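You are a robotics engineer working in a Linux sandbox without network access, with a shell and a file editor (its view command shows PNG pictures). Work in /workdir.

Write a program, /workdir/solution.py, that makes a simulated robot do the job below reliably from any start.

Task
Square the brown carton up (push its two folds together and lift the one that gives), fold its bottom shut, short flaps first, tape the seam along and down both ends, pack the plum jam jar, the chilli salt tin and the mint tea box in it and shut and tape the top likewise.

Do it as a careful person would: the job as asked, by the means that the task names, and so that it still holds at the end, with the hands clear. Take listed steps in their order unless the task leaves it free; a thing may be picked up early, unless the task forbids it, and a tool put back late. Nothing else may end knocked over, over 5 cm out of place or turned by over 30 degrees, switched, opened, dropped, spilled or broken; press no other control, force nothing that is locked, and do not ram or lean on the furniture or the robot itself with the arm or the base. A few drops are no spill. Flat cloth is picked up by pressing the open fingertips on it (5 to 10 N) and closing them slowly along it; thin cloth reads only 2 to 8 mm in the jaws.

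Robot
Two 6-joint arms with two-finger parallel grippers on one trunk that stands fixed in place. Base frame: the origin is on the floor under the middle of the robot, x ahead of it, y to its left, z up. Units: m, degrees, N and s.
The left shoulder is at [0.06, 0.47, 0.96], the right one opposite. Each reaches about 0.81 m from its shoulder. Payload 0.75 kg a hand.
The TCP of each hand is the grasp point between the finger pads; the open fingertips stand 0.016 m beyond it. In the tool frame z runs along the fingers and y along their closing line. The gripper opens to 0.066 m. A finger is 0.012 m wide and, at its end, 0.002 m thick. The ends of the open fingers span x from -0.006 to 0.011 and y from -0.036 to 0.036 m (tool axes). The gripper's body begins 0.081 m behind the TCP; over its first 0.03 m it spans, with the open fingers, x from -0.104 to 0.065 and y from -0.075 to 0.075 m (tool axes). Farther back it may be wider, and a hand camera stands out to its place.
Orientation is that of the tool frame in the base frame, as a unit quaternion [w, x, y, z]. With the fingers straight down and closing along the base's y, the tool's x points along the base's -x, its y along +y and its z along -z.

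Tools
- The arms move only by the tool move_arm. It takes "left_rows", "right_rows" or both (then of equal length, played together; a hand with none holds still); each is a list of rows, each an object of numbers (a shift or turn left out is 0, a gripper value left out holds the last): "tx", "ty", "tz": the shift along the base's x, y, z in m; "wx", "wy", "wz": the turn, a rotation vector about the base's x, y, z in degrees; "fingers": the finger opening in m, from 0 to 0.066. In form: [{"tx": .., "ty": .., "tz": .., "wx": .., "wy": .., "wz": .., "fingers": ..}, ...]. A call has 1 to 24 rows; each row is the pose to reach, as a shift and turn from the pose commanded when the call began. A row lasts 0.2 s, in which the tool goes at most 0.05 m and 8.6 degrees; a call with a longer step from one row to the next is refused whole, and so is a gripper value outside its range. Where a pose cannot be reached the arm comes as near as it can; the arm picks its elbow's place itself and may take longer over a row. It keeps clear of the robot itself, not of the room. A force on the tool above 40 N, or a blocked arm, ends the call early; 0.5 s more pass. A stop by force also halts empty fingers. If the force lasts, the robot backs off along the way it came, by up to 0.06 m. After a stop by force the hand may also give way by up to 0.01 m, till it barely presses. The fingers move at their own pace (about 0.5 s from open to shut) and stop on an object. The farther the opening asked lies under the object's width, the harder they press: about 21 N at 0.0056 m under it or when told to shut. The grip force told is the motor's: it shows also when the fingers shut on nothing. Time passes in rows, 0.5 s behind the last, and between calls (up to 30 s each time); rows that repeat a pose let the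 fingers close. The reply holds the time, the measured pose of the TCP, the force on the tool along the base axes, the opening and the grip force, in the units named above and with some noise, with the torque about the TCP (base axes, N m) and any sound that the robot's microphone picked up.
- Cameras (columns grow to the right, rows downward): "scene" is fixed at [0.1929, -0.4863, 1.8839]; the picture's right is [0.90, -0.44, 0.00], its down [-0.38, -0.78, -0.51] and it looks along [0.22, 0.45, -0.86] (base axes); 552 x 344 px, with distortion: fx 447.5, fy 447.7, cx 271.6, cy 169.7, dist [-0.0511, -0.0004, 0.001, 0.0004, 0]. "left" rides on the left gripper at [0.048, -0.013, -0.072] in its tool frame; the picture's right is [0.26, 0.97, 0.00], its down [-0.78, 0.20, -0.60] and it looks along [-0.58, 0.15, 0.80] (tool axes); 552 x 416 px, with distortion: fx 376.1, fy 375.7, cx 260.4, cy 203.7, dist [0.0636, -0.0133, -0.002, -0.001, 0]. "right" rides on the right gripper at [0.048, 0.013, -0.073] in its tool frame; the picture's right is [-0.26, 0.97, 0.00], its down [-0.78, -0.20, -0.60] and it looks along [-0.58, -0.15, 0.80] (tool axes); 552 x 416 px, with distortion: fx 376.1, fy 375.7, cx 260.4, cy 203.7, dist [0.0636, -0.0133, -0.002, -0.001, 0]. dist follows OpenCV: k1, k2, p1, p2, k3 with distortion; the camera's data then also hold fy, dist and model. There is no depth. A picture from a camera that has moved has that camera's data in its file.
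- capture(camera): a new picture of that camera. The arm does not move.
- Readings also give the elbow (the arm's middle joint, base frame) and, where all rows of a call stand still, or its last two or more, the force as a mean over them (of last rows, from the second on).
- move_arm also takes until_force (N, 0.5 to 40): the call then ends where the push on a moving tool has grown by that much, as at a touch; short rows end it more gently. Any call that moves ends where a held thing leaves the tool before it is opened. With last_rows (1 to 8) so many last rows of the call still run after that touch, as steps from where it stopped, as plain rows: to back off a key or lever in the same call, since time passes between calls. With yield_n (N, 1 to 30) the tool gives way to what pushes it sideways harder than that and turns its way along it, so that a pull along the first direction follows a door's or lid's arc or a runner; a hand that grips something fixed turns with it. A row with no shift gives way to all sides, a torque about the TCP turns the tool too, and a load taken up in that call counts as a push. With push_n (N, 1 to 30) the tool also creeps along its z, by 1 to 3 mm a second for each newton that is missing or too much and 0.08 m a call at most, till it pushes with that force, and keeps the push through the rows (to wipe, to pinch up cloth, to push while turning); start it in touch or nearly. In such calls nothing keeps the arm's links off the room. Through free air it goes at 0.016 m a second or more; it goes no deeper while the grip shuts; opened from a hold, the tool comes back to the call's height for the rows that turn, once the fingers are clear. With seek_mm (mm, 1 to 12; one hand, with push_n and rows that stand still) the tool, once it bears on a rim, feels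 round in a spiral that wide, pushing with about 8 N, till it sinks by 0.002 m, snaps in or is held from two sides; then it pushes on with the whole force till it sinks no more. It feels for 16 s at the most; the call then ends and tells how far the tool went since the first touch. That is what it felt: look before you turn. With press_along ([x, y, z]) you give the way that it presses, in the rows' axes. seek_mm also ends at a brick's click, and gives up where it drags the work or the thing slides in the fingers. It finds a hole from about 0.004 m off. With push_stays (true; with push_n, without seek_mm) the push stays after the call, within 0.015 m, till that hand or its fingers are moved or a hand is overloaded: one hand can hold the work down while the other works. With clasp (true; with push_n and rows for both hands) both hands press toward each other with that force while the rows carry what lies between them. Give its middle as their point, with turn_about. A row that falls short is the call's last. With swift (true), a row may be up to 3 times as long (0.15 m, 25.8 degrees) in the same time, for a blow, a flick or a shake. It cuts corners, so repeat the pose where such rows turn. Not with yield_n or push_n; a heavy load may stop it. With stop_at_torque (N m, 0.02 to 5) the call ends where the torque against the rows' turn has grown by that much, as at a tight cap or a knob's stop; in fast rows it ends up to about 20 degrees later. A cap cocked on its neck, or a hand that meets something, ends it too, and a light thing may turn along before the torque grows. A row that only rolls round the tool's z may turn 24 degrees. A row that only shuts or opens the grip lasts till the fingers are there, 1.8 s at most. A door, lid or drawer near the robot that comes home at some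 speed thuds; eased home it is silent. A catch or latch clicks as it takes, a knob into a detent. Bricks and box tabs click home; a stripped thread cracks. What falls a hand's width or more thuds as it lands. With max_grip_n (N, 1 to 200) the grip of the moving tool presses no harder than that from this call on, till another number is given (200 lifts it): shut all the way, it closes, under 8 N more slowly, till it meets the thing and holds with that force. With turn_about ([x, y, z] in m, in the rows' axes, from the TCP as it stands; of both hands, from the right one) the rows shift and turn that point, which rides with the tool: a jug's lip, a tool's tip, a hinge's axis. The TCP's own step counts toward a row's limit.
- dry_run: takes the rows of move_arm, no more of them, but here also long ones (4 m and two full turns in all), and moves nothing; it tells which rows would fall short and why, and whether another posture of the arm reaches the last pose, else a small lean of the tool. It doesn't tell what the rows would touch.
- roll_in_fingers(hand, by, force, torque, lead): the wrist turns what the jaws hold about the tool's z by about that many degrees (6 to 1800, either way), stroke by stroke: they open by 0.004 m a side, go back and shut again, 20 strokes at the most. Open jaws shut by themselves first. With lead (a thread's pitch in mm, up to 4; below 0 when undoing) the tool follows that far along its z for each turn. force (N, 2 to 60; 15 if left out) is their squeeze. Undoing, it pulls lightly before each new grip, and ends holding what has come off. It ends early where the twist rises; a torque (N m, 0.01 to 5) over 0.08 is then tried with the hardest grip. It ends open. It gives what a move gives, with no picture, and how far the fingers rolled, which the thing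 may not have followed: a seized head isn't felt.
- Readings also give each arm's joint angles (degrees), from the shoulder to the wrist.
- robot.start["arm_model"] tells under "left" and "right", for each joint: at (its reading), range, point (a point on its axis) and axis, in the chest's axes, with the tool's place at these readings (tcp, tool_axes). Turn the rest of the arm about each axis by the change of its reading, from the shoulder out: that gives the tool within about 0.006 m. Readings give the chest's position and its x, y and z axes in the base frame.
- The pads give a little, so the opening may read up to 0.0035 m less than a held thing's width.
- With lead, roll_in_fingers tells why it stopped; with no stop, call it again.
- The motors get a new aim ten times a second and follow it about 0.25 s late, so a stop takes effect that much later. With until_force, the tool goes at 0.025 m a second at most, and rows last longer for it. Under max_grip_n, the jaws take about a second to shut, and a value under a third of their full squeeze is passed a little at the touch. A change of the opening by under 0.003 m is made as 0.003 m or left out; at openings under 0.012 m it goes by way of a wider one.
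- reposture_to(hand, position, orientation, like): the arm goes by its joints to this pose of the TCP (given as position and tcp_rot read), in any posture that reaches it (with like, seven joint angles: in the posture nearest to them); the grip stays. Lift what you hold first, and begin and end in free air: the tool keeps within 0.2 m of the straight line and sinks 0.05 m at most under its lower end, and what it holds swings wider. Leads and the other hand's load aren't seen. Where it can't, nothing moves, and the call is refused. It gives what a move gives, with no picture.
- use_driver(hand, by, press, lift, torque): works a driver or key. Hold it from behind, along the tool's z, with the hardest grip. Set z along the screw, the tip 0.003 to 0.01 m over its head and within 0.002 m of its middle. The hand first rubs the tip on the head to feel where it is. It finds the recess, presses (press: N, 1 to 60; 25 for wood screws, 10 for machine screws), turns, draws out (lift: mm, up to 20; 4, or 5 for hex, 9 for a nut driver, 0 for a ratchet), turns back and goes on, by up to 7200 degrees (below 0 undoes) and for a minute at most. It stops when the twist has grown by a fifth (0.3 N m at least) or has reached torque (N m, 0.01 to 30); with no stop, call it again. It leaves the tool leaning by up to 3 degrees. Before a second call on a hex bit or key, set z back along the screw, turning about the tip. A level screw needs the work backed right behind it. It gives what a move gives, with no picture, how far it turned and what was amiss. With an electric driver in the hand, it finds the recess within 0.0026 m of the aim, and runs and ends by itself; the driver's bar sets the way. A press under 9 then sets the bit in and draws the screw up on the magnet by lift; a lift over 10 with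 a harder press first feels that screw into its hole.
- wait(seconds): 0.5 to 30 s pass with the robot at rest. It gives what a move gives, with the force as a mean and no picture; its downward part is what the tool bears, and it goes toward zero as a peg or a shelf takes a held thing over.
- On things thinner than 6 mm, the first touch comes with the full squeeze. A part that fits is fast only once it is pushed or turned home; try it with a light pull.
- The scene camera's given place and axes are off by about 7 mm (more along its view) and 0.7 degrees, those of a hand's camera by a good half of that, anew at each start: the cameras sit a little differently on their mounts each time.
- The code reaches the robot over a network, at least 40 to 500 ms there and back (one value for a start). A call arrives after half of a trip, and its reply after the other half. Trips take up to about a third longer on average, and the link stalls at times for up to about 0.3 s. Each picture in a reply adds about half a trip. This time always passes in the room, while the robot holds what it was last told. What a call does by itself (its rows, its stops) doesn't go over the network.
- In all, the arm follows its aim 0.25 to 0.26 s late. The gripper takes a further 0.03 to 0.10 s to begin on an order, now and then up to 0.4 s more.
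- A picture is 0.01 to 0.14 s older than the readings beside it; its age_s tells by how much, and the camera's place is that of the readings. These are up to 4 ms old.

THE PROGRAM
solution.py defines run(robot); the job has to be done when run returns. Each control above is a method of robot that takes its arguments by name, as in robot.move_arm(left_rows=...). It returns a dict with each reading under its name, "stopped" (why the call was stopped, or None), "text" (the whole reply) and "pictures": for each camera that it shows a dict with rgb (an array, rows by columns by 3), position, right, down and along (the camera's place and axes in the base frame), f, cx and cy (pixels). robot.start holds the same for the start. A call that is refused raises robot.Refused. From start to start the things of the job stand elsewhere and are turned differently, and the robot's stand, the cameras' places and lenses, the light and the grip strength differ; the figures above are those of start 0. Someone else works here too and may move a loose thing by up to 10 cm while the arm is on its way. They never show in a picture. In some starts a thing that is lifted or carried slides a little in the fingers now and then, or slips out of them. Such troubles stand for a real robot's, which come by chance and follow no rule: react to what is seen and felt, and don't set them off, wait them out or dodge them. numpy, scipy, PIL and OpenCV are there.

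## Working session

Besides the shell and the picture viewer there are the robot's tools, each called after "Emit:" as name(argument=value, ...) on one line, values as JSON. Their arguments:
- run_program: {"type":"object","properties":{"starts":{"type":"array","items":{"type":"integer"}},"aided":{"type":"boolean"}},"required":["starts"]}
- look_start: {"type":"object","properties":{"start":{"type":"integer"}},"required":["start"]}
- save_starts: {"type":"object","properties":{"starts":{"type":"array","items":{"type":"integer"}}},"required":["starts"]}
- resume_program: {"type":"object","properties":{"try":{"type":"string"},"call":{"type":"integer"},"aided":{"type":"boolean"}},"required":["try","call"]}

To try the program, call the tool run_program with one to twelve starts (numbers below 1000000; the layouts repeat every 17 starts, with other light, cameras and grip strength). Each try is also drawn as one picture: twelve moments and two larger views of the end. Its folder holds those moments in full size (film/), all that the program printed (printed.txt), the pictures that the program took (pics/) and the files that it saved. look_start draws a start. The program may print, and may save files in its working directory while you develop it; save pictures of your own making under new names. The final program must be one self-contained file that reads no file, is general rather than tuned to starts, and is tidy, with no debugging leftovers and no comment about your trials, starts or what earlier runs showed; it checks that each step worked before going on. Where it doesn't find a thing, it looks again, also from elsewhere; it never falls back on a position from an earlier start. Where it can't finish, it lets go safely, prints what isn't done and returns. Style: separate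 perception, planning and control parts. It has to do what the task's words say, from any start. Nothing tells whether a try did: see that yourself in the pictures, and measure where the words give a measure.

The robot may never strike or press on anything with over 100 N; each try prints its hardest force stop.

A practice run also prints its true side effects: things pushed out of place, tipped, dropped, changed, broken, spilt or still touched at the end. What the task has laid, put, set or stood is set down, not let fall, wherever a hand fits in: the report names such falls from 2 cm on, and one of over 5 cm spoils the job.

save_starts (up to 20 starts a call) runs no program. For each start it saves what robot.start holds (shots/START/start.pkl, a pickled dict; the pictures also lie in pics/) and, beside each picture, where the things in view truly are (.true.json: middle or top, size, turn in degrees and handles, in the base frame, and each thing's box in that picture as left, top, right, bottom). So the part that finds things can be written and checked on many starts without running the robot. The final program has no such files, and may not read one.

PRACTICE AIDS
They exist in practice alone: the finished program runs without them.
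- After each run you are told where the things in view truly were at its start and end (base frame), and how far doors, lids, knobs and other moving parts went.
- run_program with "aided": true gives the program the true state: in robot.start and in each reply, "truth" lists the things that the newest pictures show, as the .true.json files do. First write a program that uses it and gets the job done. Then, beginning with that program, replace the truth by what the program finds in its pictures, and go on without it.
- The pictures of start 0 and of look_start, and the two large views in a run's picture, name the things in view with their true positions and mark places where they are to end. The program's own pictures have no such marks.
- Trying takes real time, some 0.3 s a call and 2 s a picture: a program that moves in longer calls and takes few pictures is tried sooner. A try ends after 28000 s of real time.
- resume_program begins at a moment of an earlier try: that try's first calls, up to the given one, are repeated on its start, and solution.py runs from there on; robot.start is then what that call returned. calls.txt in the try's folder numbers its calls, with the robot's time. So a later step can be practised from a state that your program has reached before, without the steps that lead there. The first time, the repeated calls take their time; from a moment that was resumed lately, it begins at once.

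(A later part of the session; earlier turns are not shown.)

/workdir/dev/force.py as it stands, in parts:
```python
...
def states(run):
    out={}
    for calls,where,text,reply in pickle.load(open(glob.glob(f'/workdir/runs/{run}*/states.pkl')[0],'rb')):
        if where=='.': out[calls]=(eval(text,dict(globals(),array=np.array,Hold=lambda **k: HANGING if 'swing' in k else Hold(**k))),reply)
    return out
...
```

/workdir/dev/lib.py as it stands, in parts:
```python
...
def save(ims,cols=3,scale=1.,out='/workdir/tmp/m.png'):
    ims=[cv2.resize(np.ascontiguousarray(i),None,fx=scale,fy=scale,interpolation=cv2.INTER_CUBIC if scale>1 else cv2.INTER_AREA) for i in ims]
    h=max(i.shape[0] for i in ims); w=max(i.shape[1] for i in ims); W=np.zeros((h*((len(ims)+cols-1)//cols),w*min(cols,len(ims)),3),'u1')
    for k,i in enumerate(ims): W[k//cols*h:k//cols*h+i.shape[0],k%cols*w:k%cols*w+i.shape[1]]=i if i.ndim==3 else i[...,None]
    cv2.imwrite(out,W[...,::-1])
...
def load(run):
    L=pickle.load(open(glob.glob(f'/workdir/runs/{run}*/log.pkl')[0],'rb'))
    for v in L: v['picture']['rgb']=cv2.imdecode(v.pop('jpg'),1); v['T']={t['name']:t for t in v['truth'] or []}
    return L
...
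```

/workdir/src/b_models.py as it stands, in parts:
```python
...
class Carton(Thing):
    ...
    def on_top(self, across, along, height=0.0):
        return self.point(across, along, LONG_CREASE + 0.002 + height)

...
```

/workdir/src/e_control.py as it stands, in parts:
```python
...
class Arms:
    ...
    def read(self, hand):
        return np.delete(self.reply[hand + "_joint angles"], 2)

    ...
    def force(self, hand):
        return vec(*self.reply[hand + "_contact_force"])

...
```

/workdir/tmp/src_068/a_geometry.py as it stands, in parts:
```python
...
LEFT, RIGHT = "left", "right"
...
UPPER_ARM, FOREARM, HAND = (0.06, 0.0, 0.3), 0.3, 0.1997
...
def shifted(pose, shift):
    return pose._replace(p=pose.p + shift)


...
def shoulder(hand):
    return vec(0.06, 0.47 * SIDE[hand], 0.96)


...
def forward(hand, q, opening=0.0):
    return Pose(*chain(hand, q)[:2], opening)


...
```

```bash
cd /workdir; cut -c1-200 runs/073_start9/dev.txt | sed -e 's/CODE roll n[0-9]* L //'
```

```text
   160 CODE travel n21 L lack[-0 0 2] w21.8 roller [51 160 162] TRUE [6 179 158] lean -38 tilt 83 t6 0.10 push[0 0 0] | [380 20 864] -38.7 bot 3 [98 98 90 87] 
   161 CODE travel n16 L lack[0 -1 -2] w21.8 roller [26 -161 40] TRUE [13 -163 35] lean 4 tilt 97 t6 -0.03 push[0 0 0]  
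   162 lack[-1 1 -2] w21.8 roller [3 -136 -36] TRUE [-7 -139 -39] lean 1 tilt 90 t6 -0.10 push[0 0 0] | [380 20 864] -38.5 bot 3 [98 98 90 87] 
   163 lack[0 -0 -0] w21.8 roller [0 -125 -37] TRUE [2 -124 -37] lean 0 tilt 89 t6 -0.05 push[0 0 0]  
force ramp wall
   164 lack[1 3 5] w21.8 roller [-1 -122 -42] TRUE [-2 -122 -43] lean -0 tilt 89 t6 0.09 push[0 1 0]  
   165 lack[2 2 5] w21.8 roller [-2 -122 -43] TRUE [-4 -120 -42] lean -1 tilt 89 t6 0.17 push[0 2 0]  
   166 lack[2 2 5] w21.8 roller [-0 -122 -43] TRUE [-2 -121 -43] lean -0 tilt 89 t6 0.23 push[0 3 0]  
   167 lack[1 1 5] w22.0 roller [-1 -119 -42] TRUE [-2 -121 -43] lean 0 tilt 89 t6 0.45 push[0 4 0]  !rip
lateral wall
   168 lack[2 -3 -7] w21.8 roller [27 -126 -14] TRUE [23 -128 -16] lean 2 tilt 92 t6 -0.01 push[0 0 0]  
   169 lack[-4 -4 -2] w22.1 roller [37 -115 -8] TRUE [37 -124 -10] lean 3 tilt 94 t6 0.36 push[0 6 0] | [381 20 864] -38.7 bot 3 [98 98 90 87] 
   170 lack[-2 -1 -2] w21.8 roller [28 -124 -19] TRUE [31 -126 -22] lean 2 tilt 92 t6 -0.06 push[0 0 0]  
   171 lack[-3 -0 9] w22.1 roller [27 -114 -18] TRUE [27 -122 -21] lean 2 tilt 92 t6 0.36 push[0 6 0] | [381 20 864] -38.7 bot 3 [98 97 90 87] 
   172 lack[-2 1 13] w22.0 roller [19 -122 -33] TRUE [22 -124 -36] lean 1 tilt 91 t6 -0.05 push[0 0 0]  
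   173 lack[-2 -0 6] w22.1 roller [23 -114 -13] TRUE [24 -122 -17] lean 2 tilt 93 t6 0.34 push[0 6 0]  
   174 lack[-1 -1 3] w21.8 roller [13 -122 -23] TRUE [16 -121 -27] lean 0 tilt 92 t6 -0.05 push[0 0 0] | [381 20 864] -38.9 bot 3 [98 97 90 87] 
   175 lack[-2 -0 6] w22.1 roller [15 -113 -13] TRUE [15 -122 -18] lean 2 tilt 92 t6 0.35 push[0 6 0]  
   176 lack[-3 1 3] w22.0 roller [12 -121 -23] TRUE [14 -122 -27] lean 0 tilt 92 t6 -0.08 push[0 0 0]  
   177 lack[-2 -2 1] w22.3 roller [9 -112 -8] TRUE [9 -122 -14] lean 2 tilt 93 t6 0.35 push[0 6 0]  
   178 lack[-2 1 5] w22.0 roller [7 -121 -24] TRUE [10 -121 -30] lean -0 tilt 93 t6 -0.05 push[0 0 0]  
   179 lack[-1 -2 4] w22.1 roller [6 -113 -11] TRUE [9 -121 -18] lean 1 tilt 94 t6 0.37 push[0 6 0]  
   180 lack[-2 1 5] w22.0 roller [4 -122 -25] TRUE [6 -124 -31] lean 1 tilt 94 t6 -0.08 push[0 0 0]  
   181 lack[-2 -2 6] w22.1 roller [3 -112 -13] TRUE [2 -122 -20] lean 2 tilt 94 t6 0.38 push[0 6 0]  
   182 lack[-1 1 4] w22.0 roller [0 -123 -24] TRUE [2 -124 -31] lean 1 tilt 94 t6 -0.08 push[0 0 0]  
   183 lack[-4 -3 4] w22.3 roller [2 -109 -11] TRUE [3 -122 -20] lean 2 tilt 95 t6 0.35 push[0 6 0]  
   184 lack[-1 -1 -1] w22.0 roller [0 -119 -7] TRUE [3 -121 -16] lean 1 tilt 95 t6 -0.09 push[0 0 0]  
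   185 lack[2 2 6] w21.8 roller [2 -122 19] TRUE [3 -125 10] lean 1 tilt 95 t6 0.00 push[0 0 0]  
   186 lack[1 1 -1] w21.8 roller [2 -98 23] TRUE [2 -101 14] lean 1 tilt 95 t6 -0.04 push[0 0 0]  
   187 lack[2 1 -1] w21.8 roller [1 -98 14] TRUE [0 -97 14] lean 1 tilt 95 t6 -0.04 push[0 0 0]  
force ramp top
   188 lack[2 1 -2] w21.8 roller [2 -98 14] TRUE [1 -98 14] lean 1 tilt 95 t6 -0.11 push[0 0 -1]  
   189 lack[2 -1 -1] w21.8 roller [-1 -95 13] TRUE [1 -93 13] lean 1 tilt 95 t6 -0.11 push[0 0 -2] | [381 20 864] -38.9 bot 3 [98 97 90 88] 
   190 lack[2 -1 -1] w22.0 roller [-2 -96 12] TRUE [2 -95 13] lean 1 tilt 95 t6 -0.14 push[0 0 -3]  
   191 lack[1 -1 -2] w21.8 roller [-2 -96 13] TRUE [3 -94 14] lean 1 tilt 95 t6 -0.17 push[0 0 -4] | [381 20 864] -38.9 bot 3 [98 97 90 87] 
   192 lack[2 -1 2] w21.8 roller [-4 -96 10] TRUE [1 -92 12] lean 0 tilt 95 t6 -0.07 push[0 0 -5] | [381 20 864] -38.9 bot 3 [98 97 90 89] !snap, rip
   193 lack[6 3 1] w21.8 roller [-4 -97 10] TRUE [-5 -93 12] lean 1 tilt 94 t6 -0.05 push[0 0 -8] | [381 19 864] -38.7 bot 3 [98 97 90 89] 
   194 CODE shift n5 R lack[1 -2 -1] w0.0 roller [-4 -97 10] TRUE [-5 -93 12] lean 1 tilt 94 t6 -0.05 push[0 0 -8] | [381 19 864] -38.7 bot 3 [97 97 90 89] 
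   195 CODE move n4 R lack[-1 -1 1] w0.0 roller [-3 -96 11] TRUE [-3 -91 12] lean 0 tilt 94 t6 -0.04 push[0 0 -8]  
   197 CODE move n1 R lack[-2 -0 1] w0.0 roller [-3 -96 11] TRUE [-3 -91 12] lean 0 tilt 94 t6 -0.04 push[0 0 -8]  
lateral top
   198 lack[0 1 -3] w21.8 roller [-19 -75 19] TRUE [-22 -70 19] lean -0 tilt 95 t6 -0.11 push[0 0 -0] | [383 18 864] -38.7 bot 3 [97 97 82 76] 
   199 lack[5 3 -3] w21.8 roller [-21 -75 14] TRUE [-24 -72 15] lean 1 tilt 95 t6 -0.06 push[0 0 -7] | [384 18 864] -38.5 bot 3 [97 97 85 79] 
   200 lack[2 0 -1] w21.8 roller [-20 -76 17] TRUE [-23 -71 19] lean 0 tilt 95 t6 -0.07 push[0 0 0] | [384 17 864] -38.2 bot 3 [97 97 82 76] 
   201 lack[7 3 -2] w21.8 roller [-20 -77 14] TRUE [-25 -70 15] lean 0 tilt 95 t6 -0.04 push[0 0 -7] | [386 15 864] -37.9 bot 3 [96 97 85 80] 
   202 lack[3 0 -1] w21.8 roller [-18 -77 17] TRUE [-25 -69 18] lean -0 tilt 94 t6 0.03 push[0 0 0] | [386 14 864] -37.2 bot 3 [96 96 82 77] 
   203 lack[7 4 -1] w22.0 roller [-17 -78 12] TRUE [-27 -69 14] lean -0 tilt 92 t6 -0.03 push[0 0 -7] | [387 13 864] -37.4 bot 3 [96 96 87 82] 
   204 lack[4 0 -2] w21.8 roller [-15 -77 18] TRUE [-24 -68 20] lean -1 tilt 92 t6 0.02 push[0 0 0] | [388 13 864] -36.6 bot 3 [96 96 82 76] 
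   205 lack[7 4 -1] w22.0 roller [-15 -78 12] TRUE [-28 -66 15] lean -1 tilt 90 t6 -0.05 push[0 0 -7] | [389 11 864] -36.2 bot 3 [96 96 87 82] 
   206 lack[3 2 -2] w21.8 roller [-9 -78 18] TRUE [-28 -66 22] lean -1 tilt 90 t6 -0.02 push[0 0 0] | [390 9 864] -35.3 bot 3 [96 96 82 77] 
   207 lack[7 5 -0] w22.0 roller [-12 -78 12] TRUE [-29 -68 15] lean -0 tilt 86 t6 0.02 push[0 0 -7] | [391 8 864] -34.9 bot 3 [96 96 87 83] 
   208 lack[3 1 0] w21.8 roller [-1 -78 14] TRUE [-28 -65 19] lean -0 tilt 86 t6 -0.11 push[0 0 0] | [392 5 864] -33.8 bot 3 [96 96 84 80] 
   209 lack[5 3 1] w21.8 roller [11 -80 4] TRUE [-32 -66 16] lean 0 tilt 79 t6 -0.02 push[0 0 -7] | [394 3 864] -32.6 bot 3 [96 96 87 84] 
   210 lack[2 0 -5] w21.8 roller [28 -83 12] TRUE [-34 -65 26] lean 0 tilt 80 t6 -0.05 push[0 0 0] | [396 -3 864] -29.9 bot 3 [96 96 80 76] 
   211 lack[6 5 5] w21.8 roller [63 -89 -27] TRUE [-35 -63 14] lean -2 tilt 64 t6 0.12 push[0 0 -7] | [398 -6 864] -28.5 bot 3 [96 96 85 85] 
lateral top
   212 lack[15 7 -6] w21.8 roller [99 -81 -16] TRUE [-10 -56 28] lean -1 tilt 65 t6 0.14 push[0 0 0] | [397 -6 864] -28.7 bot 3 [96 96 65 72] !rip
OutOfReach('the left arm cannot reach [ 0.485 -0.157  1.11 ]')
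```

```bash
cd /workdir; ls runs/073_start9/film runs/070_start9/film; python -c "
exec(open('dev/lib.py').read())
ims=[]
for run in ('070','067','068','063_start0','063_start4'):
    L=load(run); v=[v for v in L if v['camera']=='right' and 'check' in v['where']]
    if v: ims.append(v[-1]['picture']['rgb'][::-1,::-1]); print(run)
ims.append(cv2.imread('runs/073_start9/film.png')[600:,640:,::-1])
save(ims,3,.85)"
```

```text
runs/070_start9/film:
00_0s.png
01_33s.png
02_68s.png
03_100s.png
04_135s.png
05_182s.png
06_241s.png
07_267s.png
08_308s.png
09_382s.png
10_503s.png
11_528s.png

runs/073_start9/film:
00_240s.png
01_255s.png
02_274s.png
03_290s.png
04_306s.png
05_324s.png
06_324s.png
07_343s.png
08_362s.png
09_381s.png
10_403s.png
11_409s.png
070
067
068
063_start0
063_start4
```

View /workdir/tmp/m.png

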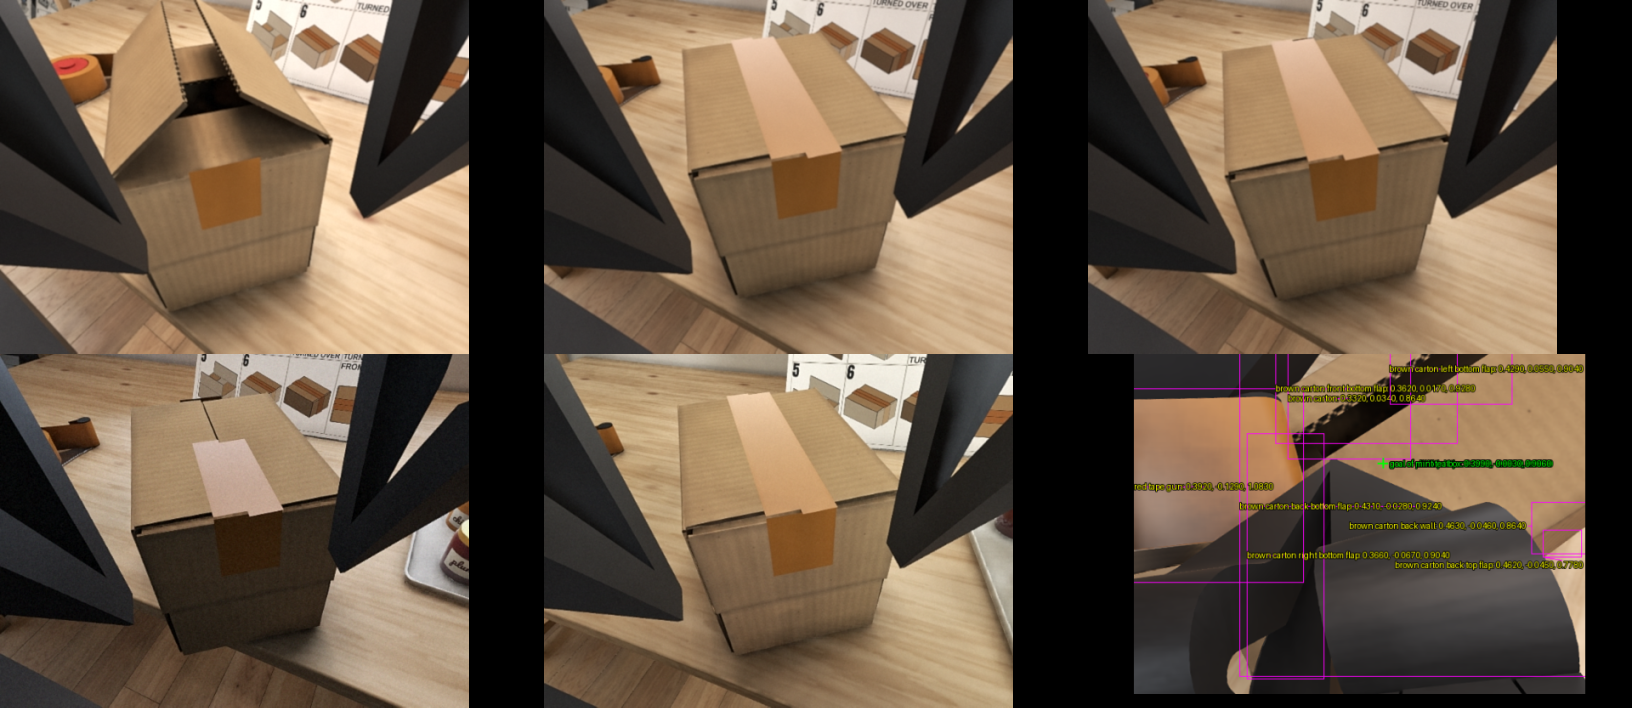

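```bash
cd /workdir; cat > tmp/k.py <<'EOF'
__name__='x'; exec(open('/workdir/dev/force.py').read())
for run,a,b in (('070',166,180),('073',160,170),('073',183,188),('068',159,171)):
  for n,((d,arms,E),r) in states(run).items():
    if a<=n<=b:
        arm=arms[LEFT]; P=shifted(forward(LEFT,arm.goal),arm.base); c=d['cartons'][0]; h=d['hold']
        print(run,n,'goal roller',np.round(1000*(P.p+P.R@h.roller-c.on_top(0,0))@c.axes),'wrist %.3f'%np.linalg.norm(P.p-HAND*P.R[:,2]-shoulder(LEFT)),'cmd %.3f'%np.linalg.norm(arm.sent.p-HAND*arm.sent.R[:,2]-shoulder(LEFT)),np.round(arm.goal), np.round(c.centre,3), round(c.yaw))
EOF
python tmp/k.py
```

```text
070 166 goal roller [-45. -70.  30.] wrist 0.569 cmd 0.570 [ 73.  21.  52. -21.  74.  34.] [0.377 0.019 0.864] -39
070 167 goal roller [  -0. -140.  -40.] wrist 0.597 cmd 0.596 [ 76.  41.  33. -23.  75.  37.] [0.377 0.019 0.864] -39
070 168 goal roller [  -0. -134.  -52.] wrist 0.588 cmd 0.587 [ 76.  38.  40. -24.  71.  38.] [0.377 0.019 0.864] -39
070 169 goal roller [  -0. -120.  -52.] wrist 0.581 cmd 0.580 [ 75.  35.  45. -23.  68.  38.] [0.377 0.019 0.864] -39
070 170 goal roller [   2. -121.  -10.] wrist 0.600 cmd 0.599 [ 75.  39.  30. -22.  78.  34.] [0.377 0.019 0.864] -39
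070 171 goal roller [  -0. -134.  -52.] wrist 0.588 cmd 0.587 [ 76.  38.  40. -24.  71.  38.] [0.377 0.019 0.864] -39
070 172 goal roller [  -0. -120.  -52.] wrist 0.581 cmd 0.580 [ 75.  35.  45. -23.  68.  38.] [0.377 0.019 0.864] -39
070 173 goal roller [   2. -121.  -10.] wrist 0.600 cmd 0.599 [ 75.  39.  30. -22.  78.  34.] [0.377 0.019 0.864] -39
070 174 goal roller [   8. -123.    1.] wrist 0.598 cmd 0.597 [ 75.  37.  31. -22.  76.  34.] [0.377 0.019 0.864] -39
070 175 goal roller [  14. -122.   17.] wrist 0.598 cmd 0.597 [ 74.  36.  32. -22.  75.  33.] [0.377 0.019 0.864] -39
070 176 goal roller [   6. -100.   17.] wrist 0.598 cmd 0.597 [ 73.  35.  32. -21.  78.  31.] [0.377 0.019 0.864] -39
070 177 goal roller [   6. -100.   17.] wrist 0.598 cmd 0.597 [ 73.  35.  32. -21.  78.  31.] [0.377 0.019 0.864] -39
070 178 goal roller [   6. -100.   17.] wrist 0.598 cmd 0.597 [ 73.  35.  32. -21.  78.  31.] [0.377 0.019 0.864] -39
070 179 goal roller [  2. -95.  11.] wrist 0.598 cmd 0.596 [ 72.  36.  31. -20.  79.  31.] [0.377 0.019 0.864] -39
070 180 goal roller [  2. -95.  11.] wrist 0.598 cmd 0.596 [ 72.  36.  31. -20.  79.  31.] [0.377 0.019 0.864] -39
073 160 goal roller [ 51. 159. 164.] wrist 0.549 cmd 0.550 [ 60.   8.  62. -21.  67. -31.] [0.375 0.021 0.864] -39
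073 161 goal roller [  27. -162.   38.] wrist 0.599 cmd 0.598 [ 78.  35.  31. -24.  73.  36.] [0.375 0.021 0.864] -39
073 162 goal roller [  -0. -135.  -38.] wrist 0.584 cmd 0.583 [ 77.  35.  43. -24.  71.  39.] [0.375 0.021 0.864] -39
073 163 goal roller [  -0. -126.  -38.] wrist 0.586 cmd 0.586 [ 75.  35.  42. -23.  71.  37.] [0.375 0.021 0.864] -39
073 164 goal roller [   0. -120.  -38.] wrist 0.583 cmd 0.582 [ 75.  34.  44. -23.  70.  37.] [0.375 0.021 0.864] -39
073 165 goal roller [   0. -120.  -38.] wrist 0.583 cmd 0.581 [ 75.  34.  44. -23.  70.  37.] [0.375 0.021 0.864] -39
073 166 goal roller [   0. -120.  -38.] wrist 0.583 cmd 0.581 [ 75.  34.  44. -23.  70.  37.] [0.375 0.021 0.864] -39
073 167 goal roller [   0. -120.  -38.] wrist 0.583 cmd 0.581 [ 75.  34.  44. -23.  70.  37.] [0.375 0.021 0.864] -39
073 168 goal roller [  31. -128.  -21.] wrist 0.598 cmd 0.596 [ 74.  40.  32. -22.  73.  34.] [0.375 0.021 0.864] -39
073 169 goal roller [  36. -126.  -10.] wrist 0.599 cmd 0.598 [ 73.  40.  30. -21.  73.  33.] [0.375 0.021 0.864] -39
073 170 goal roller [  26. -127.  -21.] wrist 0.600 cmd 0.599 [ 74.  41.  30. -22.  74.  33.] [0.375 0.021 0.864] -39
073 183 goal roller [  -0. -120.   -8.] wrist 0.586 cmd 0.586 [ 76.  32.  42. -23.  74.  37.] [0.375 0.021 0.864] -39
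073 184 goal roller [  -0. -123.   -8.] wrist 0.587 cmd 0.587 [ 76.  33.  41. -23.  75.  37.] [0.375 0.021 0.864] -39
073 185 goal roller [   5. -122.   25.] wrist 0.598 cmd 0.597 [ 76.  35.  31. -22.  80.  34.] [0.375 0.021 0.864] -39
073 186 goal roller [ -0. -96.  22.] wrist 0.591 cmd 0.589 [ 74.  31.  38. -21.  78.  33.] [0.375 0.021 0.864] -39
073 187 goal roller [  0. -96.  13.] wrist 0.589 cmd 0.588 [ 73.  30.  39. -21.  78.  33.] [0.375 0.021 0.864] -39
073 188 goal roller [  0. -96.  12.] wrist 0.588 cmd 0.587 [ 73.  30.  40. -21.  77.  33.] [0.375 0.021 0.864] -39
068 159 goal roller [   0. -163.   42.] wrist 0.599 cmd 0.598 [ 79.  33.  31. -19.  81.  28.] [0.371 0.027 0.864] -48
068 162 goal roller [  -3. -135.  -47.] wrist 0.556 cmd 0.555 [ 77.  26.  59. -19.  63.  33.] [0.371 0.027 0.864] -48
068 163 goal roller [  -3. -135.  -47.] wrist 0.556 cmd 0.555 [ 77.  26.  59. -19.  63.  33.] [0.371 0.027 0.864] -48
068 164 goal roller [  -3. -135.  -47.] wrist 0.556 cmd 0.557 [ 77.  26.  59. -19.  63.  33.] [0.371 0.027 0.864] -48
068 165 goal roller [  -3. -135.  -47.] wrist 0.556 cmd 0.555 [ 77.  26.  59. -19.  63.  33.] [0.371 0.027 0.864] -48
068 166 goal roller [  -3. -121.  -47.] wrist 0.550 cmd 0.549 [ 75.  24.  62. -18.  61.  31.] [0.371 0.027 0.864] -48
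068 167 goal roller [  -3. -121.   -5.] wrist 0.572 cmd 0.572 [ 75.  26.  51. -17.  70.  28.] [0.371 0.027 0.864] -48
068 168 goal roller [  -3. -121.    5.] wrist 0.577 cmd 0.578 [ 75.  27.  48. -17.  72.  28.] [0.371 0.027 0.864] -48
068 169 goal roller [  -3. -121.   24.] wrist 0.588 cmd 0.588 [ 75.  29.  41. -16.  77.  26.] [0.371 0.027 0.864] -48
068 170 goal roller [  -3. -104.   22.] wrist 0.581 cmd 0.580 [ 73.  26.  46. -16.  75.  25.] [0.371 0.027 0.864] -48
068 171 goal roller [ -3. -88.  15.] wrist 0.571 cmd 0.569 [ 71.  23.  51. -15.  71.  24.] [0.371 0.027 0.864] -48
```

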